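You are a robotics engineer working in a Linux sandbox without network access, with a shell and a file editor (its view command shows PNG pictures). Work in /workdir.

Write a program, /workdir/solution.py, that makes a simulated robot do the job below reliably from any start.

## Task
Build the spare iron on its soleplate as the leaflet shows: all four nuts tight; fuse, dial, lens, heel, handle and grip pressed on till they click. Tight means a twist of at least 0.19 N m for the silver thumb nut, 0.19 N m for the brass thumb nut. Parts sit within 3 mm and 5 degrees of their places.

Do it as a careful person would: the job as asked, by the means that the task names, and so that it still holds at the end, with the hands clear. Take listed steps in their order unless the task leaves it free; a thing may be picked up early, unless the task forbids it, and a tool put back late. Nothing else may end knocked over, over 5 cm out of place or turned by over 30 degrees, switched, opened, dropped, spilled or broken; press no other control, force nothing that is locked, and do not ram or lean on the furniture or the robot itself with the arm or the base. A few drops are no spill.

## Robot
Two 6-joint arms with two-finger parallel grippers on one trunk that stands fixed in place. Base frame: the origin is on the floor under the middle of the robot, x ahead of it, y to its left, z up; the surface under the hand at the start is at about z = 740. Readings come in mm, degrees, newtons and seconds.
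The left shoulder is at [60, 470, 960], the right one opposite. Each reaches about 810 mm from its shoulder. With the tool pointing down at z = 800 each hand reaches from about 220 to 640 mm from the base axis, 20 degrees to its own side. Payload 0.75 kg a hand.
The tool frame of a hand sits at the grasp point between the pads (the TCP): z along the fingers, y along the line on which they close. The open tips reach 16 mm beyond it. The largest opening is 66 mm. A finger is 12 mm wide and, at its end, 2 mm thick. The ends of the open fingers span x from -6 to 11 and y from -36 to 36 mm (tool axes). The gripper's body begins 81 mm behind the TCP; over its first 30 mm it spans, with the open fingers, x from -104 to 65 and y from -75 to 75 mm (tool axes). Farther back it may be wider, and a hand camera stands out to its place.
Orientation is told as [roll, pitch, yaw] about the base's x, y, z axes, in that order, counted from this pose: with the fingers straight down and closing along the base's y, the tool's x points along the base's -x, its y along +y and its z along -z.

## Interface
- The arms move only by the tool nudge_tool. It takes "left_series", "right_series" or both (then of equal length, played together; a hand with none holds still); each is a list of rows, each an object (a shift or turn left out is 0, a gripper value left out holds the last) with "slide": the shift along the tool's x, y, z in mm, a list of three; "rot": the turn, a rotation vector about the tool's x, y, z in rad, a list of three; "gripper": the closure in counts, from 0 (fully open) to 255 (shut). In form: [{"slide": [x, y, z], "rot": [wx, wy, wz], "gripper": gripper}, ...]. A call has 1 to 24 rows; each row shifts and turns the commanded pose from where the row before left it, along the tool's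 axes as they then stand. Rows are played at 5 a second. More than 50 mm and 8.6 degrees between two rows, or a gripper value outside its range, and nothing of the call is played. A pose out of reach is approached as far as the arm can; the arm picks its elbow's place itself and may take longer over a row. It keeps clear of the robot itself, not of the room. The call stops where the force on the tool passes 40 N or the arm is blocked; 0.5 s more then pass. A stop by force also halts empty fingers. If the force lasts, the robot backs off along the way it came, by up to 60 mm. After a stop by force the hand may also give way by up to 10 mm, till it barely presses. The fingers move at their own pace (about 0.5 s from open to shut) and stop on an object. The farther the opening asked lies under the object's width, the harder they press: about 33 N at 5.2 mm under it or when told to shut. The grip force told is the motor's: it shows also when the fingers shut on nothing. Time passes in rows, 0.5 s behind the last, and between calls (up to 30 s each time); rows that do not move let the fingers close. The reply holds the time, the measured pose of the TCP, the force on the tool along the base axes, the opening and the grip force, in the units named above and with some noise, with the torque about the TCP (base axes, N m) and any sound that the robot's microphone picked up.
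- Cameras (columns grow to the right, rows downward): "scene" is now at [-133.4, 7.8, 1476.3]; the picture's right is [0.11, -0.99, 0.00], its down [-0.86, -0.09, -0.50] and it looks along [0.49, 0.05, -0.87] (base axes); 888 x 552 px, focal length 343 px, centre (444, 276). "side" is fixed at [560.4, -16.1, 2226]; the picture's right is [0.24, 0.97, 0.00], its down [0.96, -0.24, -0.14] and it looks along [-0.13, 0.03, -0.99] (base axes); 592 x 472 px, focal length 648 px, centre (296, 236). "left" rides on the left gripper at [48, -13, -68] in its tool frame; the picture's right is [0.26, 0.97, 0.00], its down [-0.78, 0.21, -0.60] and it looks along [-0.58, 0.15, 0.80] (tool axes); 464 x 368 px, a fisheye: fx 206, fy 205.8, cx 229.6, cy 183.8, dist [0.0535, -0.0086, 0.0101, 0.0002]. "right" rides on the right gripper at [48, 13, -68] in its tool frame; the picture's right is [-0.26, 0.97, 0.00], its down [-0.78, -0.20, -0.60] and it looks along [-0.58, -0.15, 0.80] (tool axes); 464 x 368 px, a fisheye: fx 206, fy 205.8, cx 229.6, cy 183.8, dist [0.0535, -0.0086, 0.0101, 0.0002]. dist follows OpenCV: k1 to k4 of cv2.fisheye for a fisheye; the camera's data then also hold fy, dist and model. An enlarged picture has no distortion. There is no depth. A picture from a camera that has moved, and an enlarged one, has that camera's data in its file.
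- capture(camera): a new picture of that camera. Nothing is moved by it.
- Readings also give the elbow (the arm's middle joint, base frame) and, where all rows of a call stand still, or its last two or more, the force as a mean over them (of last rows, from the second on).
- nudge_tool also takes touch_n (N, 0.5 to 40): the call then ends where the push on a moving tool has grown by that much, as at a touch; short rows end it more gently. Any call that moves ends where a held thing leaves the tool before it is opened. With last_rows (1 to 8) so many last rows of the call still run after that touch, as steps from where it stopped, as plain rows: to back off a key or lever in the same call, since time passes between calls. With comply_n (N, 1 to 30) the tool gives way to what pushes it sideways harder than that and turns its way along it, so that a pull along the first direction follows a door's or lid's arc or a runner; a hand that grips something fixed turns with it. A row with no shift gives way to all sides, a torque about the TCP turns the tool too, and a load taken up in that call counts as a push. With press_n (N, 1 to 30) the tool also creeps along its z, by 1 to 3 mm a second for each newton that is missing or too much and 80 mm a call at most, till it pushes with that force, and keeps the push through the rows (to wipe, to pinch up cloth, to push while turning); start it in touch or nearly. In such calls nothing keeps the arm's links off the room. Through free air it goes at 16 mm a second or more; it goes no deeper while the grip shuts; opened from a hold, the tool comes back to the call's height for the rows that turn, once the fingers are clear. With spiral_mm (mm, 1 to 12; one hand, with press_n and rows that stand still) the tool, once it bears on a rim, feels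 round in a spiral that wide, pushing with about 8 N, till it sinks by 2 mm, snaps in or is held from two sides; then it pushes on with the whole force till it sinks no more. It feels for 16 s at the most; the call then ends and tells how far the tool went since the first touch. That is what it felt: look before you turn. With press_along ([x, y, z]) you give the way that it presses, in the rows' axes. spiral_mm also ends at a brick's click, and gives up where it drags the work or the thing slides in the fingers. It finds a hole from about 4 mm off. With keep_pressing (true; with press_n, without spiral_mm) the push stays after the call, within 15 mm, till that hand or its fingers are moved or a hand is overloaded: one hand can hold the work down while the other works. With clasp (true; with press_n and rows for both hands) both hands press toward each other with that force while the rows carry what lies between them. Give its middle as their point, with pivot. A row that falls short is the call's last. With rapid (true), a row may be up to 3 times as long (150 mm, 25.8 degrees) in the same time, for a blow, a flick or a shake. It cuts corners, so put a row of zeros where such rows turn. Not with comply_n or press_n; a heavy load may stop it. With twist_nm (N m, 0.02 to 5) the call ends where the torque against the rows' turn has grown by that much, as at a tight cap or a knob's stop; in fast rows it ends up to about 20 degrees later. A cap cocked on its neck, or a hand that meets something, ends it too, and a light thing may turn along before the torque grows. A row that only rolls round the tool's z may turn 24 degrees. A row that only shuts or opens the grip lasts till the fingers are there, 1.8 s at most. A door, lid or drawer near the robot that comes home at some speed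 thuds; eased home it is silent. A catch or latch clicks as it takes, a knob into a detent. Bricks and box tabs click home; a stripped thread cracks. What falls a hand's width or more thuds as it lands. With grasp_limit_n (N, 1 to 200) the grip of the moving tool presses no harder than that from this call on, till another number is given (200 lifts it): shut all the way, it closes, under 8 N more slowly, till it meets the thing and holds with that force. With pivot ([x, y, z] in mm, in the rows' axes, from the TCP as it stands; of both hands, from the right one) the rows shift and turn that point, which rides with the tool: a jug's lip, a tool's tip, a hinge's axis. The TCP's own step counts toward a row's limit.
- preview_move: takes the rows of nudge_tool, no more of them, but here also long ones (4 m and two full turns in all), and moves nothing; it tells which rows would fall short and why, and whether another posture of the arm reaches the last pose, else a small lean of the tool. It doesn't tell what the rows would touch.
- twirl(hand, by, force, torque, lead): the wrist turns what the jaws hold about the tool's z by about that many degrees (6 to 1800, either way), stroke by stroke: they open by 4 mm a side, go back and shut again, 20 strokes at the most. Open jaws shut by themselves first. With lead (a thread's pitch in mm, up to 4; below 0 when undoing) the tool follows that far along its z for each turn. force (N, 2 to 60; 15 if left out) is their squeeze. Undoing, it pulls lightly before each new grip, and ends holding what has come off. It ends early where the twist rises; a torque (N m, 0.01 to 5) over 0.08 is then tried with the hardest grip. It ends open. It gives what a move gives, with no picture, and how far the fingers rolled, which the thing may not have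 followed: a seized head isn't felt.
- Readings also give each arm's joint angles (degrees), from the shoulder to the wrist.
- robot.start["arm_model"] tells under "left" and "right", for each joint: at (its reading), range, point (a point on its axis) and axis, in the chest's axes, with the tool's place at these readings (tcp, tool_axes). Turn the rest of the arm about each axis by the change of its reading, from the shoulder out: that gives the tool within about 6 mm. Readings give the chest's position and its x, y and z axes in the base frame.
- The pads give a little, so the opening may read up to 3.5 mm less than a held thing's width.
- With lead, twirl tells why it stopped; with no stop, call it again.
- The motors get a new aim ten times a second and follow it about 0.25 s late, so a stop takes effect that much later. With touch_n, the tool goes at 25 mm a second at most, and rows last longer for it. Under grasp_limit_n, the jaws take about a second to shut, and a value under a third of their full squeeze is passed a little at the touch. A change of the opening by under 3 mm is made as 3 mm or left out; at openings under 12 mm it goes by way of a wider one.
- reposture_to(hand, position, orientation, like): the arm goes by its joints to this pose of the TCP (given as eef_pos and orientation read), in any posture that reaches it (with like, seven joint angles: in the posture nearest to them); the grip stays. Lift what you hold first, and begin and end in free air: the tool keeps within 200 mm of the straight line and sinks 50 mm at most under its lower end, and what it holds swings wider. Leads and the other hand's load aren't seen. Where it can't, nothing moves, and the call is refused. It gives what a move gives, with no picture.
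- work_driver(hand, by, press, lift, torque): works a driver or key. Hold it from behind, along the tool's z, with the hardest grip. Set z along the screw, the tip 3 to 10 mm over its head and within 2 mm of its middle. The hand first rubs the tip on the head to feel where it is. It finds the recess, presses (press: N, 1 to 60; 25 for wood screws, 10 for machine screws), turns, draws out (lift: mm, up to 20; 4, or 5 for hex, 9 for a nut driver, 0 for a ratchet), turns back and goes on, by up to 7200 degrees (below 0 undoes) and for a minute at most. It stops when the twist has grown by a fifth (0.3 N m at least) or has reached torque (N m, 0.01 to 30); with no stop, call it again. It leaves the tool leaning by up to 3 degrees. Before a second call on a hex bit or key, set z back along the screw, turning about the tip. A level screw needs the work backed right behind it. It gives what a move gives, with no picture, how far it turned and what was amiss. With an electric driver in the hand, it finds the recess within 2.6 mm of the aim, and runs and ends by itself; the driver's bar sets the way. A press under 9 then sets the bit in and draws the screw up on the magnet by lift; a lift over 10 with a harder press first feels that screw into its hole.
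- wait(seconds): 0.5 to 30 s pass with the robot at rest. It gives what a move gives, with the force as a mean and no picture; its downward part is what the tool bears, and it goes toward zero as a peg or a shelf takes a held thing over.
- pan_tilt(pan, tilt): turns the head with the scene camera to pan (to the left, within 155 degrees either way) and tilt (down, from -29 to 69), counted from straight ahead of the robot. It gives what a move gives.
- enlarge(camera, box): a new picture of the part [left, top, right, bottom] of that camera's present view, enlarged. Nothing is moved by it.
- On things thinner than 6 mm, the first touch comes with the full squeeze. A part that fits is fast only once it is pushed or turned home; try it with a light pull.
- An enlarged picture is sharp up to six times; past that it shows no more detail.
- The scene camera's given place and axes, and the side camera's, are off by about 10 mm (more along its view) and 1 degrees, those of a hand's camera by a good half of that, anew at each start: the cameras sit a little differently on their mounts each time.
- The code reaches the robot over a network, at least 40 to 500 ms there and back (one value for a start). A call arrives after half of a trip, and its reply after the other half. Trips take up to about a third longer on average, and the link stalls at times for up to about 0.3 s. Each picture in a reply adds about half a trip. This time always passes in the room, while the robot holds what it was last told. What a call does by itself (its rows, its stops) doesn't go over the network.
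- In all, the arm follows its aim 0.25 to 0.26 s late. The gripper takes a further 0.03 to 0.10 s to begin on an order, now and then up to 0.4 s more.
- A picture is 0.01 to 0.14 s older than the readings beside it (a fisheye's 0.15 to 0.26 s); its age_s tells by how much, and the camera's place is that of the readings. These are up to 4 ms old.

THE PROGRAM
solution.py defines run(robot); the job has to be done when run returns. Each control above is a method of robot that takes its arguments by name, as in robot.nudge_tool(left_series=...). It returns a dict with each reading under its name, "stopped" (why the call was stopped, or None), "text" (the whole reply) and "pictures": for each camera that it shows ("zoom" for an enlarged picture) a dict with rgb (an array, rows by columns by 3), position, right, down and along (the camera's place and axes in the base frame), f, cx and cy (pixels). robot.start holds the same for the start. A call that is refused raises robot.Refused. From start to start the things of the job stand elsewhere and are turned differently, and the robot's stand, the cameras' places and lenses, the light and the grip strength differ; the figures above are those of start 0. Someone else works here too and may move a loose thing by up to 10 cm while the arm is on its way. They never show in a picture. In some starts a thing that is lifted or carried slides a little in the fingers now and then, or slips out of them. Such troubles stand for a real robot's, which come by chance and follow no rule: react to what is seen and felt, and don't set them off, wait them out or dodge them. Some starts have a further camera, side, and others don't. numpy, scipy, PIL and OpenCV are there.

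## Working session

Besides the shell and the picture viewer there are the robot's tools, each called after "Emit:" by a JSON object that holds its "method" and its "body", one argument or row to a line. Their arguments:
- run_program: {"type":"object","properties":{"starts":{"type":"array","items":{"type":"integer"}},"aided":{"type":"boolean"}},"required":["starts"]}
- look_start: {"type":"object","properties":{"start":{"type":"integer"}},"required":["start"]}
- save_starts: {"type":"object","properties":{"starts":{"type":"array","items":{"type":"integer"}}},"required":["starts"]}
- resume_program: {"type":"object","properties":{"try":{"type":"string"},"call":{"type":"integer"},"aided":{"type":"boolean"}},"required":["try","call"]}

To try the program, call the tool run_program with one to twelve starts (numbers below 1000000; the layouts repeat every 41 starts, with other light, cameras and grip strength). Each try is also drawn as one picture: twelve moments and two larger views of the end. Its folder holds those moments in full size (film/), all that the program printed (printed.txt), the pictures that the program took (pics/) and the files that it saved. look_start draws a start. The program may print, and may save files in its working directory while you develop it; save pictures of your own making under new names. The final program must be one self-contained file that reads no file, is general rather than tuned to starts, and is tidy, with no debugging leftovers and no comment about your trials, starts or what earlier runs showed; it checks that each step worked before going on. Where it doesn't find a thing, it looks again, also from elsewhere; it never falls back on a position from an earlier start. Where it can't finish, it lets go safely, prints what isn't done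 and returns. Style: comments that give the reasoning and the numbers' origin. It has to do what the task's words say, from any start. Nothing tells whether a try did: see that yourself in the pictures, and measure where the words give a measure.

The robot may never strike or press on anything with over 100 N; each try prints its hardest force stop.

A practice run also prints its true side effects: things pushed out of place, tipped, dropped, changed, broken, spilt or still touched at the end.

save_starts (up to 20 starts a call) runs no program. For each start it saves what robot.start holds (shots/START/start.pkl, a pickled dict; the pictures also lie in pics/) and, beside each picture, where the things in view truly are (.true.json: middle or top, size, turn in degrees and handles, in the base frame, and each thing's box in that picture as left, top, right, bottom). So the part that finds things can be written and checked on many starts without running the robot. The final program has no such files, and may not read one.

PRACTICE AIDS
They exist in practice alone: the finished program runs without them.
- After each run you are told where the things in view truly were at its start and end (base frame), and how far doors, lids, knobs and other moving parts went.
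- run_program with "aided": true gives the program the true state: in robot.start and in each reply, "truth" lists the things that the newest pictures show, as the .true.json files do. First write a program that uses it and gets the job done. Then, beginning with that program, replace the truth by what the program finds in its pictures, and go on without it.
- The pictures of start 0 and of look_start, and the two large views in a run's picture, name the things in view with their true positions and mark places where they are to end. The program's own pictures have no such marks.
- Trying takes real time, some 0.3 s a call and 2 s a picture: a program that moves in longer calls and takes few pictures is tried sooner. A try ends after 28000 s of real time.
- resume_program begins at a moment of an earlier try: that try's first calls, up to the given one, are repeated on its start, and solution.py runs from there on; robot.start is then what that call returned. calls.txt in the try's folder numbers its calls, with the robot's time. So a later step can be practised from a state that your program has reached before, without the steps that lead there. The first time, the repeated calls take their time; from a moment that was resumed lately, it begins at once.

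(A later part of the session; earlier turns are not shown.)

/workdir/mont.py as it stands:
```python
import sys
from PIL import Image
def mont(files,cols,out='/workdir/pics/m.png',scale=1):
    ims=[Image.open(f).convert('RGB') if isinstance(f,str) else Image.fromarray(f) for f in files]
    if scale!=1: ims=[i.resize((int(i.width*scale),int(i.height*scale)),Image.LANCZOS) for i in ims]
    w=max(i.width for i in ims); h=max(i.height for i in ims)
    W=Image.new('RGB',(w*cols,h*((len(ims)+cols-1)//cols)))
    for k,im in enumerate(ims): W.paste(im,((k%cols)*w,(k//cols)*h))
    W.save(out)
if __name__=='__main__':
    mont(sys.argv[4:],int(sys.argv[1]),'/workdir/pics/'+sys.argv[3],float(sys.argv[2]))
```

```bash
cd /workdir && cat src/10_geom.py src/20_models.py src/25_parts.py
```

```text
"""Builds the spare iron on its soleplate, step by step as the leaflet shows.

Lengths are in mm, angles in radians unless a name or comment says degrees. A pose is a 4 x 4 matrix.
"""
import functools
import itertools
import math

import cv2
import numpy as np
from scipy.spatial.transform import Rotation

cv2.setNumThreads(1)
rad = math.radians
UP = np.array([0.0, 0.0, 1.0])


# ---------------------------------------------------------------------------------------------------------------------
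# Poses and meshes
# ---------------------------------------------------------------------------------------------------------------------

def unit(v):
    v = np.asarray(v, float)
    return v / np.maximum(np.linalg.norm(v, axis=-1, keepdims=True), 1e-12)


def pose(rotation=None, at=(0, 0, 0)):
    T = np.eye(4)
    if rotation is not None:
        T[:3, :3] = rotation
    T[:3, 3] = at
    return T


def shift(x, y=None, z=None):
    return pose(at=x if y is None else (x, y, z))


def rotation_of(vector):
    return cv2.Rodrigues(np.asarray(vector, float))[0]


def vector_of(rotation):
    return Rotation.from_matrix(rotation[:3, :3]).as_rotvec()


def turn(vector, about=(0, 0, 0)):
    """The turn by a rotation vector about a point."""
    R = rotation_of(vector)
    return pose(R, about - R @ about)


def rot_x(a):
    return turn((a, 0, 0))


def rot_y(a):
    return turn((0, a, 0))


def rot_z(a):
    return turn((0, 0, a))


def inv(T):
    return pose(T[:3, :3].T, -T[:3, :3].T @ T[:3, 3])


def apply(T, points):
    return np.asarray(points, float) @ T[:3, :3].T + T[:3, 3]


def six(T):
    """A small pose as its shift and rotation vector."""
    return np.concatenate([T[:3, 3], vector_of(T)])


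def from_six(x):
    return pose(rotation_of(x[3:]), x[:3])


def lever(offset):
    """Carries a small (shift, turn) from one point of a rigid body to another, offset from it."""
    A = np.eye(6)
    A[:3, 3:] = np.cross(np.eye(3), offset).T
    return A


def angle_between(a, b):
    return math.acos(float(np.clip(unit(a) @ unit(b), -1, 1)))


def wrap(a):
    return (a + math.pi) % (2 * math.pi) - math.pi


def blend(A, B, t):
    """The pose a fraction t of the way from A to B."""
    return pose(A[:3, :3] @ rotation_of(t * vector_of(A[:3, :3].T @ B[:3, :3])), A[:3, 3] + t * (B[:3, 3] - A[:3, 3]))


class Shape:
    """A mesh. Each edge knows the normals of its two faces, so that outlines and creases can be told in any view."""

    def __init__(self, triangles, ends, normals, sharp, paints=None):
        self.triangles, self.ends, self.normals, self.sharp = triangles, ends, normals, sharp
        self.paints = np.zeros((len(ends), 5)) if paints is None else paints
        self.points = np.unique(ends.reshape(-1, 3).round(3), axis=0)
        self.middle = (self.points.min(0) + self.points.max(0)) / 2
        self.radius = np.linalg.norm(self.points - self.middle, axis=1).max()
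        self.clouds = {}

    def __add__(self, other):
        return Shape(*(np.concatenate([getattr(self, k), getattr(other, k)])
                       for k in ("triangles", "ends", "normals", "sharp", "paints")))

    def moved(self, T):
        return Shape(apply(T, self.triangles), apply(T, self.ends), self.normals @ T[:3, :3].T, self.sharp, self.paints)

    def cloud(self, spacing):
        """Points all over the surface, about that far apart."""
        if spacing not in self.clouds:
            points = [self.points]
            for a, b, c in self.triangles:
                n, m = (math.ceil(length / spacing * 1.5) + 1 for length in (
                    max(np.linalg.norm(b - a), np.linalg.norm(c - a)), np.linalg.norm(c - b)))
                points.append((a + np.linspace(0, 1, n)[:, None, None] * (np.linspace(b, c, m) - a)).reshape(-1, 3))
            points = np.vstack(points)
            cells = np.rint(points / spacing).astype(np.int64) @ [1 << 40, 1 << 20, 1]
            self.clouds[spacing] = points[np.unique(cells, return_index=True)[1]].astype(np.float32)
        return self.clouds[spacing]

    def painted(self, paint):
        return Shape(self.triangles, self.ends, self.normals, self.sharp, np.tile(paint, (len(self.ends), 1)))


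def loft(*rings, tube=False, crease=35):
    """A solid skinned over rings of points (anticlockwise, from the bottom up). A tube's last ring joins its first."""
    rings = np.array(rings, float)
    count, n = rings.shape[:2]
    points = rings.reshape(-1, 3)
    faces = [[k * n + i, k * n + (i + 1) % n, (k + 1) % count * n + (i + 1) % n, (k + 1) % count * n + i]
             for k in range(count if tube else count - 1) for i in range(n)]
    if not tube:
        faces += [list(range(n))[::-1], list(range((count - 1) * n, count * n))]
    triangles, sides = [], {}
    for face in faces:
        fan = np.array([[face[0], b, c] for b, c in zip(face[1:], face[2:])])
        corners = points[fan]
        normal = unit(np.cross(corners[:, 1] - corners[:, 0], corners[:, 2] - corners[:, 0]).sum(0))
        triangles.append(corners)
        for a, b in zip(face, face[1:] + face[:1]):
            sides.setdefault((min(a, b), max(a, b)), []).append(normal)
    normals = np.array(list(sides.values()))
    sharp = (normals[:, 0] * normals[:, 1]).sum(1) < math.cos(rad(crease))
    return Shape(np.concatenate(triangles), points[np.array(list(sides))], normals, sharp)


def ring(outline, z):
    outline = np.asarray(outline, float)
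    return np.column_stack([outline, np.broadcast_to(z, len(outline))])


def circle(r, x=0.0, y=0.0, n=24):
    a = np.arange(n) * 2 * math.pi / n
    r = r * (1 + 3.3 / n ** 2)  # puts the polygon's mean radius, not its corners, on the circle
    return np.column_stack([x + r * np.cos(a), y + r * np.sin(a)])


def rectangle(x0, x1, y0, y1):
    return np.array([[x0, y0], [x1, y0], [x1, y1], [x0, y1]], float)


def mirrored(half):
    """A whole outline from its (x, half width) pairs."""
    return np.vstack([np.multiply(half, (1, -1)), np.array(half, float)[::-1]])


def hull(rear, tip, half_widths, n=15):
    """The iron's boat-shaped outline, through half widths at even steps from its rear to its tip."""
    t = np.linspace(0, 1, n)
    x = rear + (tip - rear) * t
    w = np.polyval(np.polyfit(np.linspace(0, 1, len(half_widths)), half_widths, len(half_widths) - 1), t)
    return mirrored(np.column_stack([x, w]))


def prism(outline, z0, z1):
    return loft(ring(outline, z0), ring(outline, z1))


def box(x0, x1, y0, y1, z0, z1):
    return prism(rectangle(x0, x1, y0, y1), z0, z1)


def lathe(profile, x=0.0, y=0.0, n=24, **kind):
    """A solid of revolution from (radius, height) pairs."""
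    return loft(*(ring(circle(r, x, y, n), z) for r, z in profile), **kind)


def peg(r, z0, z1, x=0.0, y=0.0, chamfer=0.9):
    return lathe([(r, z0), (r, z1 - 1.8 * chamfer), (r - chamfer, z1)], x, y, 10)


def mark(outline, z, facing=1):
    """A line drawn on a level face, such as the rim of a hole."""
    points = ring(outline, z)
    ends = np.stack([points, np.roll(points, -1, 0)], 1)
    return Shape(np.zeros((0, 3, 3)), ends, np.broadcast_to(UP * facing, ends.shape), np.ones(len(ends), bool))


def rims(r, z, *places, facing=1):
    """The rims of round holes or spots at (x, y) places."""
    first, *others = (mark(circle(r, x, y, 16 if r > 1.5 else 8), z, facing) for x, y in places)
    return sum(others, first)


# ---------------------------------------------------------------------------------------------------------------------
# The bench, the parts and the hand. Sizes were measured by fitting these shapes to enlarged pictures.
# ---------------------------------------------------------------------------------------------------------------------

# A paint is its chroma (see chroma()), how far that may stray, and its darkest and brightest grey level.
BLACK = (0.0, 0.0, 0.15, 0, 75)
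STEEL = (0.0, 0.0, 0.07, 25, 255)
WOOD = (0.18, -0.28, 0.07, 35, 255)
SLATE = (-0.085, 0.125, 0.05, 20, 170)
GRAPHITE = (-0.03, 0.06, 0.07, 0, 130)
CHARCOAL = (-0.01, 0.08, 0.12, 0, 90)
WHITE = (0.0, 0.0, 0.13, 35, 255)
SILVER = (-0.01, 0.02, 0.13, 30, 255)
CREAM = (0.055, -0.135, 0.1, 35, 255)
BROWN = (0.45, -0.4, 0.13, 20, 255)
BRASS = (0.33, -0.72, 0.2, 25, 255)
ORANGE = (0.9, -0.55, 0.25, 25, 255)
RED = (1.5, -0.05, 0.35, 15, 255)
BLUE = (-0.3, 0.85, 0.3, 10, 255)
TEAL = (-1.05, 0.03, 0.35, 10, 255)

# The bench's axes: the origin lies on the table under the jig's middle, x points to the iron's nose, z up.
TABLE_Z = 740.0
BOARD_TOP, SOLE_TOP = 8.0, 25.8
STUDS = (-50.0, 30.0)
STUD_TOP = 84.2
STUD = [(3.9, SOLE_TOP), (3.9, 48.8), (2.85, 50.3), (2.85, 82.7), (1.75, STUD_TOP)]
PIN = [(2.35, SOLE_TOP), (2.35, 33.2), (1.35, 35.2)]
# The boards' and the jig's edges are rounded, and seem to lie 0.4 mm inside them.
JIG = (prism(rectangle(-128.5, 126.8, -79.55, 79.55), 0.7, 13.5).painted(SLATE)
       + prism(hull(-112.9, 120.8, (59.3, 64.3, 59.15, 39.55, 1.3)), 13.5, 19.1).painted(GRAPHITE))
SOLE = (prism(hull(-99.9, 98.1, (47.3, 51.25, 47.25, 31.7, 1.3)), 19.1, 19.8)
        + prism(hull(-94.3, 88.5, (41.8, 45.55, 41.85, 27.75, 0.7)), 19.8, SOLE_TOP)
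        + lathe(STUD, STUDS[0], 0, 12) + lathe(STUD, STUDS[1], 0, 12)
        + lathe(PIN, -82, -18, 8) + lathe(PIN, -82, 18, 8)).painted(STEEL)
BOARDS = (box(-455.4, -156.1, -184.9, 144.8, 0.7, 7.65).painted(WOOD), box(154.3, 453.6, -184.9, 144.8, 0.7, 7.65).painted(WOOD))
STAND = JIG + SOLE
BENCH = STAND + BOARDS[0] + BOARDS[1]
# What stands on the boards: rails for the grip and the plates, and the heel's post; pegs for the spacers and the heel.
RAILS = [box(x - 4, x + 4, y - half, y + half, 8, 16) for x in (-390.7, -325.3)
         for y, half in ((-155.5, 16), (-78.5, 23.5), (9, 23.5), (96, 23.5))]
RACKS = sum(RAILS[1:], RAILS[0]).painted(WOOD), box(403.5, 429.5, 72, 107, 8, 56.2).painted(WOOD)
HEEL_POST = np.array([419.2, 89.4, 56.2])
PEGS = peg(2.7, 8, 16, -250.5, -35) + peg(2.7, 8, 16, -190.5, -35), peg(3.5, 56.2, 63, *HEEL_POST[:2])
TABLE = (-600, 600, -232, 313)
# Behind the table's free part stand trays of cloths, and between them an A3 leaflet leans back by 30 degrees.
TRAYS = box(-700, 700, 313, 345, 0, 70) + box(-700, 700, 345, 480, 0, 150)
LEAFLET = (box(-210, 210, 0, 297, -3, 0) + mark(rectangle(-202, 202, 9, 262), 0)).moved(shift(0, 0, 2) @ rot_x(rad(60))).painted(WHITE)

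TIP = np.array([3.5, 0.0, 16.0])  # the middle of the fingertips' edges, in the tool's axes
OPEN = 66.0


def finger(way):
    """The finger on one side of the shut hand: a tapered blade, the roll on the camera's side and the slide's block."""
    def span(inner, outer):
        return sorted((way * inner, way * outer))

    blade = loft(*(ring(rectangle(-1.7 - 0.355 * back, 8.4 + 0.19 * back, *span(0.1 * back, thick)), TIP[2] - back)
                   for back, thick in ((71.7, 25), (51, 22.7), (26, 12), (0, 1.1))), crease=60)
    roll = prism(circle(9.6, 16.8, 50.1, 16), *span(6.3, 25)).moved(rot_x(rad(-90)))
    return (blade + roll + prism(rectangle(-18.7, 18.7, *span(6.8, 25)), -76, -55.7)).painted(BLACK)


FINGERS = finger(1), finger(-1)


def fingers(width):
    return FINGERS[0].moved(shift(0, width / 2, 0)) + FINGERS[1].moved(shift(0, -width / 2, 0))


def boat(rear, tip, half_width):
    return hull(rear, tip, np.array([0.922, 1, 0.921, 0.615, 0.02]) * half_width)


def plate(thickness):
    holes = (STUDS[0], 0), (STUDS[1], 0)
    return (prism(hull(-67, 69.8, (27.9, 28.3, 27.2, 20.3, 1.2)), 0, thickness)
            + rims(4.6, thickness, *holes) + rims(4.6, 0, *holes, facing=-1))


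def bored(radius, height, bore):
    return lathe([(radius, 0), (radius, height)]) + rims(bore, height, (0, 0)) + rims(bore, 0, (0, 0), facing=-1)


def bar(inset=0.0):
    """The outline that the handle and the grip share."""
    nose = [(49.3 - inset - (16.2 - inset) * (1 - math.sin(a)), (16.2 - inset) * math.cos(a))
            for a in np.radians([0, 23, 46, 69, 88])]
    return mirrored([(-103.1 + inset, 11 - inset), (-101.1 + inset, 15 - inset), (-96.1 + inset, 17 - inset),
                     (-60, 17.35 - inset), (-23, 15.35 - inset), (10, 16.3 - inset), *nose])


POCKET = rectangle(-26.5, 6.5, -19.3, 19.3), rectangle(-23.5, 3.5, -16.6, 16.6)
RIDGE = hull(-99.7, 82.9, (25, 26, 25.8, 24.1, 17.2, 0.5))
LEG = [(18.7, 0), (18.2, 13), (16.2, 20), (14.5, 28), (15.5, 42.6)]
SCREWS = rims(2.8, 9.4, (-7, -9), (-7, 0), (-7, 9)).moved(rot_y(rad(90)))
SHAPES = {
    "element": plate(4).painted(BROWN),
    "insulator": plate(4).painted(WHITE),
    "pressure plate": (plate(8) + loft(ring(POCKET[0], 8), ring(POCKET[0], 13.6), ring(POCKET[1], 13.6),
                                       ring(POCKET[1], 8), tube=True)).painted(CHARCOAL),
    "silver nut": bored(12.35, 11, 4.3).painted(SILVER),
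    "terminal block": ((box(-9, 9, -24, 24, 0, 14) + rims(3, 14, (0, -18), (0, 18))
                        + rims(3, 0, (0, -18), (0, 18), facing=-1)).painted(WHITE)
                       + (peg(2, 14, 19.7, 0, -6, 0.8) + peg(2, 14, 19.7, 0, 6, 0.8)
                          + SCREWS + SCREWS.moved(rot_z(math.pi))).painted(BRASS)),
    "thermostat": (box(-12.8, 12.8, -15.9, 15.9, 0, 15.8).painted(BLUE) + prism(circle(5.4, n=12), 15.8, 18).painted(SILVER)
                   + peg(3, 18, 41).painted(BRASS)),
    "spacer": bored(8, 17, 3.5).painted(WHITE),
    "fuse": (box(-6.85, 6.85, -11.85, 11.85, 0.1, 13.9) + rims(2.5, 0, (0, -6), (0, 6), facing=-1)).painted(RED),
    "skirt": loft(ring(boat(-101.5, 100, 52.2), 0), ring(boat(-101.1, 100.3, 51.7), 12.5), ring(boat(-99.7, 95.9, 50.45), 25),
                  ring(boat(-95.7, 89.1, 46.45), 25), ring(boat(-95.4, 89.8, 46.6), 0), tube=True).painted(TEAL),
    "hood": (loft(ring(boat(-100.7, 95.7, 50), 0), ring(boat(-100, 90.4, 45.2), 8), ring(boat(-99.8, 87, 37), 12.4),
                  ring(boat(-99.6, 82.8, 26), 13.2), crease=50) + prism(RIDGE, 13.2, 29)
             + rims(3.55, 29, (STUDS[0], 0), (STUDS[1], 0)) + rims(4.65, 29, (-10, 0))
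             + peg(4, 29, 38, -85.1) + peg(2.5, 29, 35.5, 62.3)).painted(CREAM),
    "brass nut": bored(12.35, 11, 3.3).painted(BRASS),
    "heel": (prism(mirrored([(-47.5, 45.1), (-35.2, 46.7), (15.5, 27.3), (43.3, 20.8), (49.6, 14.7)]), 20, 26.6)
             .moved(rot_y(rad(-90))) + box(-20, 11, -18, 18, 0, 9) + rims(4.5, 9, (0, 0))
             + rims(4.5, 0, (0, 0), facing=-1)).painted(TEAL),
    "lens": (lathe([(7, 0), (7, 8), (5.6, 11.9), (3.2, 13)], n=20, crease=50) + rims(3, 0, (0, 0), facing=-1)).painted(ORANGE),
    "dial": (lathe([(19.7, 0), (19.7, 12)], n=32) + rims(2, 12, (10.8, 0)) + rims(3.4, 0, (0, 0), facing=-1)
             + rims(1.1, 12, (0, -10.8), (-9.4, 0), (-12.2, 0), (-2.9, 10.8), (0, 10.8), (2.9, 10.8))).painted(CREAM),
    "handle": (prism(bar(), 42.6, 50.2) + lathe(LEG, STUDS[0], 0, 16, crease=50) + lathe(LEG, STUDS[1], 0, 16, crease=50)
               + peg(2.9, 50.2, 55.4, -66.1) + peg(2.9, 50.2, 55.4, 18.9)).painted(CREAM),
    "grip": loft(ring(bar(-0.15), 0), ring(bar(0.1), 5.2), ring(bar(3.9), 10), ring(bar(10), 12), crease=55).painted(TEAL),
}
# Holes and dots (a pose whose z faces out, and a radius) by which to tell poses whose outlines are alike.
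SPOTS = {"fuse": [(shift(0, y, 0) @ rot_x(math.pi), 2.5) for y in (-6, 6)],
         "lens": [(rot_x(math.pi), 3)],
         "dial": [(shift(x, y, 12), 1.1) for x, y in ((0, -10.8), (-9.4, 0), (-12.2, 0), (-2.9, 10.8), (0, 10.8), (2.9, 10.8))]}
```

```bash
cd /workdir; cat dev/plans.py; cat dev/e15.py; cat dev/note.py; cat dev/ed.py
```

```text
E,I,P,S,B,T,SP,F,SK,H,BR,HE,L,D,HA,G='element','insulator','pressure plate','silver nut','terminal block','thermostat','spacer','fuse','skirt','hood','brass nut','heel','lens','dial','handle','grip'
LIMIT=900
def edge_test(job):
    kind=KINDS['heel']; all_=kind.grasps; kind.grasps=[g for g in all_ if g.width>50]; _grip=Arm.grip
    try:
        for limit in (6,15,200,6):
            Arm.grip=lambda s,o,**k: _grip(s,o,**({'grasp_limit_n':limit} if o==0 else {}))
            step=[s for s in job.steps if s.name=='heel'][0]
            try:
                for _ in range(3):
                    part=[p for p in job.scene.parts if p.name=='heel'][0]
                    route=plan(part,job.arms,job.scene.room(part),[],None)
                    note('EDGE',limit,route and kind.grasps.index(route.grasp))
                    if route is None: return
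                    if job.pick(part,route): break
                else: continue
                arm=job.active
                for _ in range(3): arm.read(job.robot.wait(seconds=1.5)); note('EDGE width',limit,arm.width,arm.reply[arm.side+'_finger_force'])
                job.check_hold([arm.zoom(job.held_points())],firm=False)
                goal=shift(0,0,-30)@arm.tool(); arm.line(shift(0,0,8)@goal); arm.lower(goal); job.release(); part.doubt=doubt(3,6)
            except Trouble as e:
                note('EDGE trouble',limit,e); job.recover(step,e)
    finally:
        kind.grasps=all_; Arm.grip=_grip
        for a in job.arms: a.play([a.aim],grasp_limit_n=200)
PLANS={3:[edge_test,SK,H,HE,L],12:[edge_test,SK,H,HE,L],22:[edge_test,SK,H,HA,G],34:[edge_test,SK,H,HE,L],19:[SK,H,HE,L,HA,G],0:[SK,H,BR,BR,HA,G],8:[SK,H,BR,HE,L,HA,G],2:[E,I,P,T,B,SP,F,SK,H,HE],24:[B,SK,H,HE,L,HA,G],35:[E,I,P,T,SK,H,HE,D,HA,G]}
import fcntl,traceback,resource,contextlib
@contextlib.contextmanager
def slot(n=3):
    f=open('/tmp/slot%d.lock'%(os.getpid()%n),'w'); fcntl.flock(f,fcntl.LOCK_EX)
    try: yield
    finally: f.close()
_find=Search.find
def find_locked(s,kinds):
    with slot(): return _find(s,kinds)
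Search.find=find_locked
class Late(Exception): pass
_play=Arm.play; PLAY_LOG=open('play.txt','w') if START>=0 else None
def play_logged(s,aims,opening=None,**k):
    try: return _play(s,aims,opening,**k)
    finally:
        PLAY_LOG.write(' '.join(['%d %d %d'%(s.robot.n,s.way,len(aims))]+['%.5f'%x for x in (*aims[-1],*s.q,*s.moving,s.load,*s.reply[s.side+'_force'],*s.reply[s.side+'_torque'],s.width)])+'\n'); PLAY_LOG.flush()
Arm.play=play_logged
def run(robot):
    robot=Spy(robot); job=Job(robot); NOTE['job']=job
    plan_=PLANS.get(START,PLANS.get(None)); t0=time.process_time(); res=[]
    _do=job.do; count={}
    def do(step):
        if not count:
            for f in plan_ or ():
                if callable(f): f(job)
        count[step.name]=count.get(step.name,0)+1
        if plan_ is not None and count[step.name]>plan_.count(step.name): return
        c0=job.arms[0].reply['clock']; c0=max(a.reply['clock'] for a in job.arms); note('STEP',step)
        try: _do(step); ok='ok'
        except Trouble as e:
            ok='FAIL'; note('FAILED',step,e)
            if plan_ is None: raise
            job.recover(step,e)
        finally: res.append('%s:%s%.0f'%(step.name[:5],'' if step.done else 'FAIL',max(a.reply['clock'] for a in job.arms)-c0))
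    job.do=do
    _note=Spy.note
    def tick(r):
        _note(robot,r)
        if r.get('clock',0)>LIMIT and not NOTE.get('late'): NOTE['late']=1; raise Late()
    robot.note=tick
    for stage in (job.build,job.finish):
        try: stage()
        except (Trouble,robot.Refused,Late) as e: print('Stopped',repr(e)[:150]); note('STOP','',repr(e))
        except Exception as e: print('CRASH',repr(e)[:150]); note('CRASH','',traceback.format_exc())
    print(' '.join(res),'cpu %.0f mem %d'%(time.process_time()-t0,resource.getrusage(0).ru_maxrss/1024))
NOTE={'n':0,'job':None,'f':open('notes.txt','w') if 'start' in os.getcwd() else None}
def overlay(view,items,screens):
    k=200/np.percentile(view.rgb.max(2),97); img=np.clip(view.rgb*max(k,1),0,255).astype(np.uint8)
    for sh,T in items:
        E=Edges(view,sh,T,screens,500)
        for q in np.round(E.p).astype(int): img[q[1],q[0]]=(255,0,255)
    return img
def note(tag,who,*a):
    job=NOTE['job']; arm=job.active
    head='#%d t%.0f %s %s %s'%(job.robot.n,arm.reply['clock'] if arm else 0,arm.side[0] if arm else '-',tag,getattr(who,'name',who))
    if a and isinstance(a[0],Fit):
        f,views=a[0],a[1]; shape=a[2] if len(a)>2 else who.shape; NOTE['n']+=1
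        txt='[%d] sup %.2f n%d step %s %s'%(NOTE['n'],f.support,f.count,f.step[:3].round(1),np.degrees(f.step[3:]).round(1))
        img=overlay(views[0],[(shape,f.T)],[arm.blinds()] if arm else [])
        cv2.putText(img,'%d %s'%(NOTE['n'],tag),(4,14),0,.5,(255,0,0),1)
        os.makedirs('fits',exist_ok=True); cv2.imwrite('fits/%03d.jpg'%NOTE['n'],img[...,::-1],[1,92])
    else: txt=' '.join(('%.1f'%x if isinstance(x,(float,np.floating)) else str(np.round(x,1)) if isinstance(x,np.ndarray) else str(x)) for x in a)
    NOTE['f'].write(head+' '+txt+'\n'); NOTE['f'].flush()
def sub(f,a,b,n=1):
    f='/workdir/src/'+f if not f.startswith('/') else f
    s=open(f).read(); assert s.count(a)>=1,(f,a); assert n==0 or s.count(a)==1,(f,'many',a); open(f,'w').write(s.replace(a,b))
def cut(f,a,b,new):
    f='/workdir/src/'+f if not f.startswith('/') else f
    s=open(f).read(); i=s.index(a); j=s.index(b,i) if b else len(s); open(f,'w').write(s[:i]+new+s[j:])
A,R,G,V,T,J,M,P='40_arm.py','50_room.py','55_grasps.py','60_survey.py','70_task.py','80_job.py','20_models.py','25_parts.py'
```

```bash
cd /workdir && grep -v " sight " runs/024_start24/notes.txt | cut -c1-190 | head -120
```

```text
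#11 t0 - survey  [] [] [0. 0.] [ 0.1 -0. ]
#21 t48 l calibrated left 4 [-13.1   3.5  13.6]
#33 t78 r calibrated right 4 [-3.5 -4.3  7. ]
#33 t78 r STEP terminal block 
#33 t78 r route terminal block 2.4 0 36 False
#38 t89 l examine terminal block [1] sup 0.86 n529 step [-0.3 -0.7  1. ] [-2.9 -1.5  0.7]
#43 t96 l grasp terminal block -0.4 [-0.3  0.6 -0.4] 40.0 [ -18.1   65.7   43.6  -36.2   52.2 -115.8]
#44 t98 l width terminal block 16.8 18
#47 t101 l hold terminal block [2] sup 0.75 n263 step [ 0.4 -3.9  3. ] [0.9 1.  0.4]
#47 t101 l TROUBLE terminal block the terminal block has slid in the fingers
#51 t108 l hold terminal block [3] sup 0.83 n537 step [-0.3  0.1 -0. ] [ 0.5  4.  -0.1]
#69 t0 - survey  ['terminal block'] [] [ 0.1 -0. ] [ 0. -0.]
#69 t0 - route terminal block 0.5 0 10 False
#73 t138 l examine terminal block [4] sup 0.85 n493 step [-0.1 -1.2  0.2] [ 0.4 -0.2 -0.1]
#73 t138 l neighbour silver nut 0.7 68 [-0.  -0.4  0.3] [ 1.5 -0.5  0.2]
#73 t138 l neighbour spacer 0.7 347 [-0.2 -1.2  0.4] [ 0.5  0.3 -1.2]
#84 t151 l grasp terminal block 4.4 [0.2 1.9 4.4] 66.0 [-26.7  32.  108.3 -33.9  33.1 -91.3]
#86 t154 l width terminal block 56.1 48
#87 t155 l TROUBLE terminal block the fingers did not shut on the terminal block
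#96 t0 - survey  ['terminal block'] [] [0.2 0.1] [ 0. -0.]
#96 t0 - route terminal block 1.0 0 38 False
#100 t173 l examine terminal block [5] sup 0.81 n557 step [-0.6 -1.9 -0.7] [0.4 1.9 0. ]
#100 t173 l neighbour silver nut 0.7 109 [ 0.  -0.4 -0.7] [1.8 0.  0.1]
#100 t173 l neighbour spacer 0.8 325 [-0.4 -0.7 -0.3] [ 0.1 -0.4  0.7]
#106 t182 l grasp terminal block -0.3 [ 0.1  1.4 -0.3] 40.0 [-29.8  51.3  70.5 -12.3  82.  -26.6]
#107 t183 l width terminal block 16.8 18
#109 t185 l hold terminal block [6] sup 0.69 n277 step [-3.8  0.3 -0.4] [ 0.3 -3.  -0.7]
#114 t194 l hold terminal block [7] sup 0.69 n551 step [ 0.5  0.4 -1.8] [-2.1 -6.1  0.6]
#114 t194 l TROUBLE terminal block the terminal block has slid in the fingers
#118 t199 l hold terminal block [8] sup 0.72 n545 step [ 0.  -0.1  0. ] [ 0.  -0.   0.1]
#132 t0 - survey  ['terminal block'] [] [0.2 0.1] [0. 0.]
#132 t0 - route terminal block 0.5 0 10 False
#136 t228 l examine terminal block [9] sup 0.85 n499 step [ 0.1 -0.9 -0.1] [ 0.2 -1.2 -0.3]
#144 t238 l grasp terminal block 4.7 [0.4 0.2 4.7] 66.0 [ -48.8   40.3   92.9  -24.2   33.1 -121.7]
#145 t240 l width terminal block 47.4 48
#147 t241 l hold terminal block [10] sup 0.49 n296 step [-0.5 -0.6  0.1] [ 0.2 -1.2 -0.3]
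#151 t246 l hold terminal block [11] sup 0.82 n554 step [ 0.  -3.2 -0.1] [ 1.3 -0.1 -0.1]
#151 t246 l guide terminal block [12] sup 0.71 n331 step [-0.3 -0.2  0.2] [ 0.1 -0.  -0. ]
#156 t253 l entry terminal block 3.5 9.4 [-0.9 -0.2  3.5] 0.0
#158 t255 l seat terminal block 0.1 0.0 [0.5 1.4 0.1]
#163 t259 l examine terminal block [13] sup 0.81 n534 step [ 0.8 -0.7 -0.4] [-0.1  0.4 -0.1]
#163 t259 l check terminal block 1.1 -0.1 0.5 True
#163 t259 l STEP skirt 
#163 t259 l route skirt 0.8 1 39 False
#168 t271 r examine skirt [14] sup 0.80 n525 step [ 1.1  0.5 -0.9] [0.1 0.9 0.5]
#177 t282 r grasp skirt 0.4 [-0.3  0.6  0.4] 27.2 [ 12.2  49.6  72.   34.8  59.1 -97.6]
#178 t283 r width skirt 5.1 5.2
#180 t285 r hold skirt [15] sup 0.53 n222 step [-1.  -0.2  1.6] [-0.5 -0.  -0.4]
#184 t290 r hold skirt [16] sup 0.43 n437 step [-0.1 -0.6 -0.2] [ 0.4 -1.1 -0.2]
#192 t299 r hold skirt [17] sup 0.44 n428 step [0.5 0.3 0.7] [-0.1  1.1 -0.1]
#192 t299 r guide skirt [18] sup 0.49 n109 step [-0.1  0.4 -0.2] [-0.  0. -0.]
#206 t316 r entry skirt 2.0 6.0 [-0.1 -0.9  2. ] 0.0
#208 t318 r seat skirt 2.6 0.0 [-0.3 -0.9  2.6]
#213 t323 r examine skirt [19] sup 0.55 n425 step [-0.3 -3.1  5.6] [-3.3 -0.9 -2.2]
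#213 t323 r check skirt 3.7 8.0 3.8 True
#217 t327 r examine skirt [20] sup 0.59 n519 step [ 0.9  0.2 -0.8] [-0.6 -1.8  0.1]
#217 t327 r check skirt 3.4 7.2 4.9 True
#221 t333 r examine skirt [21] sup 0.60 n497 step [ 0.9 -0.5 -0.9] [ 3.6  1.8 -0.4]
#221 t333 r check skirt 4.1 6.3 2.5 True
#221 t333 r route skirt 0.3 0 49 False
#226 t346 l examine skirt [22] sup 0.68 n466 step [-1.   0.4 -0.4] [0.7 0.1 0.5]
#235 t357 l grasp skirt -1.3 [-0.4  0.1 -1.3] 27.2 [ -42.7   55.6   56.1  -19.7   53.4 -125.7]
#236 t359 l width skirt 5.7 5.2
#239 t362 l hold skirt [23] sup 0.57 n187 step [-1.3 -2.2 -4.6] [-0.4 -1.5 -2.9]
#239 t362 l TROUBLE skirt the skirt has slid in the fingers
#244 t368 l hold skirt [24] sup 0.45 n331 step [-0.6 -0.5  0.2] [-0.1 -0.1  0.1]
#264 t0 - survey  [] [] [-0.2  0.1] [-0.3 -0. ]
#264 t0 - route skirt 0.3 0 49 False
#268 t400 l examine skirt [25] sup 0.76 n484 step [ 3.5 -0.9 -0.2] [-0.  -0.7  0.6]
#276 t411 l grasp skirt -1.4 [ 0.4 -0.7 -1.4] 27.2 [ -54.9   36.2  101.8  -26.6   25.1 -128.5]
#277 t412 l width skirt 5.4 5.2
#279 t414 l hold skirt [26] sup 0.44 n184 step [-12.1  -0.6  -0.5] [-0.8 -0.1  1.4]
#279 t414 l TROUBLE skirt the skirt has slid in the fingers
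#284 t418 l hold skirt [27] sup 0.35 n339 step [ 0.9 -0.8  0.3] [ 0.  -0.2 -0.7]
#299 t0 - survey  ['skirt'] [] [-0.1  0.1] [-0.2 -0. ]
#299 t0 - route skirt 0.3 0 49 False
#303 t448 l examine skirt [28] sup 0.75 n491 step [-0.7  1.9 -2.5] [-0.   0.8  0.8]
#310 t458 l grasp skirt -0.5 [ 0.5 -0.2 -0.5] 27.2 [ -54.9   37.1   99.5  -27.7   27.4 -124.2]
#311 t459 l width skirt 5.4 5.2
#313 t461 l hold skirt [29] sup 0.32 n191 step [ 8.  -0.1 -9.5] [ 2.3  1.9 -0.1]
#313 t461 l TROUBLE skirt the skirt has slid in the fingers
#317 t464 l hold skirt [30] sup 0.45 n341 step [-7.6 -2.8  8.5] [-3.5 -2.2 -2.6]
#332 t0 - survey  [] [] [-0.1  0.1] [-0.3 -0. ]
#332 t0 - route skirt 0.4 0 107 False
#336 t493 l examine skirt [31] sup 0.66 n483 step [ 0.9 -1.8  0.6] [ 0.  -1.8 -0.2]
#344 t503 l grasp skirt -1.6 [-1.  -0.8 -1.6] 27.2 [ -54.2   34.8  102.2  -14.2   33.  -134.3]
#345 t505 l width skirt 6.0 5.2
#347 t507 l hold skirt [32] sup 0.47 n191 step [-0.3  0.4  1. ] [-0.8 -2.6  0.6]
#351 t512 l hold skirt [33] sup 0.36 n352 step [-0.2  0.2  0. ] [-0.3  0.1  0.5]
#356 t518 l hold skirt [34] sup 0.41 n354 step [-5.4  2.3  5.2] [ 7.7 10.6  4.1]
#356 t518 l TROUBLE skirt the skirt has slid in the fingers
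#361 t526 l hold skirt [35] sup 0.39 n348 step [ 1.  -0.5 -2.2] [0.4 1.5 0.2]
#377 t0 - survey  ['skirt'] [] [-0.1  0.1] [-0.2 -0. ]
#377 t0 - route skirt 0.5 0 109 False
#381 t556 l examine skirt [36] sup 0.74 n484 step [ 0.   0.5 -0.4] [-0.4 -0.2  0. ]
#388 t566 l grasp skirt -0.5 [ 1.5  0.8 -0.5] 27.2 [ -52.6   33.8  106.4  -30.7   24.9 -118.9]
#389 t567 l width skirt 6.6 5.2
#391 t569 l hold skirt [37] sup 0.51 n201 step [ 0.6 -0.9  0. ] [-0.7 -1.2 -0.6]
#395 t573 l hold skirt [38] sup 0.65 n366 step [-1.1 -0.3 -0.3] [1.6 1.7 3.3]
#403 t583 l hold skirt [39] sup 0.64 n363 step [-0.3  0.   0. ] [-0.1  0.1  0.2]
#403 t583 l guide skirt [40] sup 0.60 n298 step [ 0.  -0.1  0.1] [-0.1 -0.  -0.1]
#437 t620 l entry skirt 3.1 6.0 [-1.1 -1.   3.1] 0.0
#441 t622 l hold skirt [41] sup 0.67 n353 step [ 0.8 -0.2  0.8] [ 0.6 -0.2 -0.1]
#441 t622 l guide skirt [42] sup 0.55 n324 step [-0.  -0.5  0.4] [ 0. -0. -0.]
#451 t634 l entry skirt 2.0 6.0 [-0.3 -0.6  2. ] 0.0
#453 t636 l seat skirt 2.2 0.0 [0.4 0.3 2.2]
#458 t641 l examine skirt [43] sup 0.68 n366 step [-0.2  0.1  0.8] [ 0.  -0.5  1.2]
#458 t641 l check skirt 0.2 3.5 1.7 True
#462 t646 l examine skirt [44] sup 0.71 n511 step [-3.   0.5  0.4] [-0.2 -0.3 -0. ]
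#462 t646 l check skirt 2.8 3.9 1.8 True
#466 t653 l examine skirt [45] sup 0.76 n544 step [-0.8 -1.   0.9] [ 0.4 -1.7 -0.8]
#466 t653 l check skirt 3.7 4.8 2.7 True
#466 t653 l route skirt 0.5 0 107 False
#471 t663 l examine skirt [46] sup 0.72 n421 step [-0.3 -0.2 -0. ] [ 0.1  0.1 -0. ]
#481 t675 l grasp skirt 1.5 [2.4 2.5 1.5] 27.2 [ -42.    54.7   56.4  -12.5   58.5 -127.8]
#482 t676 l width skirt 6.6 5.2
#485 t679 l hold skirt [47] sup 0.55 n189 step [ 1.3 -1.2  0.7] [-0.1 -1.2 -1.2]
#489 t683 l hold skirt [48] sup 0.52 n376 step [-2.1 -0.6 -0.1] [1.8 1.3 2.8]
#494 t689 l hold skirt [49] sup 0.63 n360 step [-0.5  0.1  0.1] [0.2 0.3 0.8]
#494 t689 l guide skirt [50] sup 0.59 n300 step [ 0.  -0.5  0.2] [-0.  -0.  -0.2]
```

```bash
cd /workdir && grep -v " sight " runs/024_start24/notes.txt | cut -c1-170 | tail -n +121 | head -50; echo ======; grep -v " sight " runs/024_start19/notes.txt | cut -c1-170 | tail -32; cat dev/fits.py; export OMP_NUM_THREADS=1; python3 dev/fits.py w1 024_start24 1 2 19 21 26 29 34 43 44 45 46 49
```

```text
#507 t704 l entry skirt 0.9 6.0 [-0.2 -0.5  0.9] 0.0
#509 t706 l seat skirt 1.0 0.0 [1.6 0.7 1. ]
#514 t710 l examine skirt [51] sup 0.71 n386 step [-0.6 -0.9  1.2] [-3.4  1.3  0.4]
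#514 t710 l check skirt 1.2 2.4 3.4 True
#518 t715 l examine skirt [52] sup 0.77 n482 step [-0.1  0.3 -2. ] [ 3.2 -0.7 -0.2]
#518 t715 l check skirt 1.0 0.4 0.2 True
#518 t715 l STEP hood 
#518 t715 l route hood 1.5 1 66 False
#523 t728 r examine hood [53] sup 0.73 n550 step [ 0.1 -0.1 -1. ] [ 0.5 -0.8 -0.6]
#532 t739 r grasp hood -0.6 [ 1.1 -0.3 -0.6] 66.0 [  9.9  36.  102.5  50.1  47.2  65.9]
#533 t741 r width hood 54.0 55.5
#535 t742 r hold hood [54] sup 0.71 n239 step [-0.8  0.1 -0.1] [-0.   0.5 -0.2]
#537 t747 r TROUBLE hood the part slipped out of the fingers
#546 t0 - survey  [] ['hood'] [-0.9 -1.5] [-1.  -1.6]
#551 t779 r found by hand hood [90.6 20.4 54.7] [-0.3 -0.3  0.9]
#551 t779 r route hood 
#555 t797 r examine hood [55] sup 0.60 n497 step [ 0.3  0.4 -1.1] [ 0.7 -0.5 -0.4]
#555 t797 r route hood 
#555 t797 r TROUBLE hood no hand can get at the hood
#563 t0 - survey  [] ['hood'] [-0.9 -1.6] [-1.  -1.7]
#568 t828 r found by hand hood [84.9 19.3 55.6] [-0.2 -0.2  1. ]
#568 t828 r route hood 2.3 1 66 False
#573 t855 r examine hood [56] sup 0.74 n523 step [ 5.3  1.4 -1.2] [-3.2  7.7  3.7]
#580 t864 r grasp hood -1.2 [ 0.2  1.4 -1.2] 66.0 [20.1 70.  36.7 56.  80.3 98.5]
#581 t866 r width hood 54.0 55.5
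#584 t868 r hold hood [57] sup 0.71 n244 step [-0.8 -0.1 -0.3] [0.7 1.  0.2]
#588 t872 r hold hood [58] sup 0.72 n480 step [-0.2  0.1  0. ] [-0.3 -0.3 -0. ]
#593 t877 r hold hood [59] sup 0.75 n480 step [ 0.1 -0.  -0. ] [0. 0. 0.]
#593 t877 r guide hood [60] sup 0.00 n0 step [0. 0. 0.] [0. 0. 0.]
#609 t896 r entry hood 10.2 14.4 [-1.2  2.  10.2] 0.0
#613 t899 r STOP  Late()
======
#779 t823 r push  28 [ 0.7  0.1 -1.5] [-13.3  12.8  21. ] None False
#780 t824 r push  36 [ 0.8  0.1 -1.5] [-17.1  15.9  25. ] None False
#781 t825 r push  44 [ 0.9  0.1 -1.5] [-15.5  14.9  28.8] None False
#783 t827 r push  52 [1.1 0.1 1. ] [-2.7  2.6  0.6] stopped in row 1 (right hand): the force on the tool passed its limit at 40 N (the readings are from after the stop); 
#788 t831 r examine grip [63] sup 0.85 n522 step [-0.2  0.8 -0. ] [-0.3  0.   0.2]
#788 t831 r check grip 1.0 0.7 4.1 False
#792 t836 r examine grip [64] sup 0.84 n433 step [-1.6  0.1 -0.8] [1.3 1.6 0. ]
#792 t836 r check grip 1.0 -0.1 2.6 False
#804 t849 r push  12 [ 0.4  0.4 -1.1] [-13.5  14.5  15.2] None False
#805 t850 r push  20 [ 0.6  0.1 -1. ] [-10.4  10.5  17. ] None False
#806 t851 r push  28 [ 0.8 -0.1 -1.1] [-17.   17.7  22.2] None False
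#807 t851 r push  36 [ 0.9 -0.2 -1. ] [-3.   2.6 20.1] None False
#808 t852 r push  44 [ 0.9 -0.2 -1. ] [-16.7  15.   27.2] None False
#809 t853 r push  52 [ 0.9 -0.2 -1.1] [-12.6  12.4  30.9] None False
#811 t855 r push  60 [ 1.1 -0.5  0.4] [-0.   0.4 -0.9] stopped in row 1 (right hand): the force on the tool passed its limit at 41 N (the readings are from after the stop
#816 t858 r examine grip [65] sup 0.85 n525 step [ 1.9 -0.3  0.6] [-0.3 -1.8 -0. ]
#816 t858 r check grip 1.4 0.5 3.3 False
#829 t870 r push  12 [-0.6  0.1 -1.6] [-11.5  10.4  15. ] None False
#830 t870 r push  20 [-0.5  0.  -1.7] [-5.6  6.  16.2] None False
#831 t871 r push  28 [ 0.4 -0.8 -1.8] [-13.7  12.5  23. ] None False
#832 t872 r push  36 [ 0.5 -0.9 -1.7] [-16.9  14.8  26.9] None False
#834 t874 r push  44 [ 1.1 -1.2 -1.2] [-10.5  10.4   3.8] stopped in row 1 (right hand): the force on the tool passed its limit at 40 N (the readings are from after the s
#839 t878 r examine grip [66] sup 0.85 n529 step [ 0.  -0.7 -0.1] [-0.6  0.2  0.2]
#839 t878 r check grip 1.9 0.5 3.8 False
#851 t888 r push  12 [-0.6  1.3 -1. ] [-2.   1.6  8.9] None False
#852 t889 r push  20 [-0.5  0.9 -0.8] [-5.3  4.7 13.4] None False
#853 t890 r push  28 [-0.   0.4 -0.5] [ 2.1  0.5 15.8] None False
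#854 t890 r push  36 [ 1.4 -0.4 -1.2] [-8.2  7.7 22.5] None False
#856 t892 r push  44 [0.8 0.2 2.3] [-8.2  7.   1.1] stopped in row 1 (right hand): the force on the tool passed its limit at 40 N (the readings are from after the stop); 
#861 t896 r examine grip [67] sup 0.84 n526 step [ 0.2 -0.   0.5] [-0.4 -0.1 -0. ]
#861 t896 r check grip 2.0 0.9 4.1 False
#862 t896 r STOP  Late()
import sys; sys.path.insert(0,'/workdir')
from mont import mont
import numpy as np, cv2, os
from PIL import Image
# fits.py out run n n n ... (run may change: token containing 'start')
out=sys.argv[1]; ims=[]; size=int(os.environ.get('SZ',464))
for a in sys.argv[2:]:
    if 'start' in a: run=a; continue
    f='/workdir/runs/%s/'%run+('fits/%03d.jpg'%int(a) if a.isdigit() else a)
    im=Image.open(f).convert('RGB'); im=im.resize((int(im.width*size/im.height),size)); ims.append(np.array(im))
mont(ims,int(os.environ.get('COLS',4)),'/workdir/pics/%s.png'%out)
```

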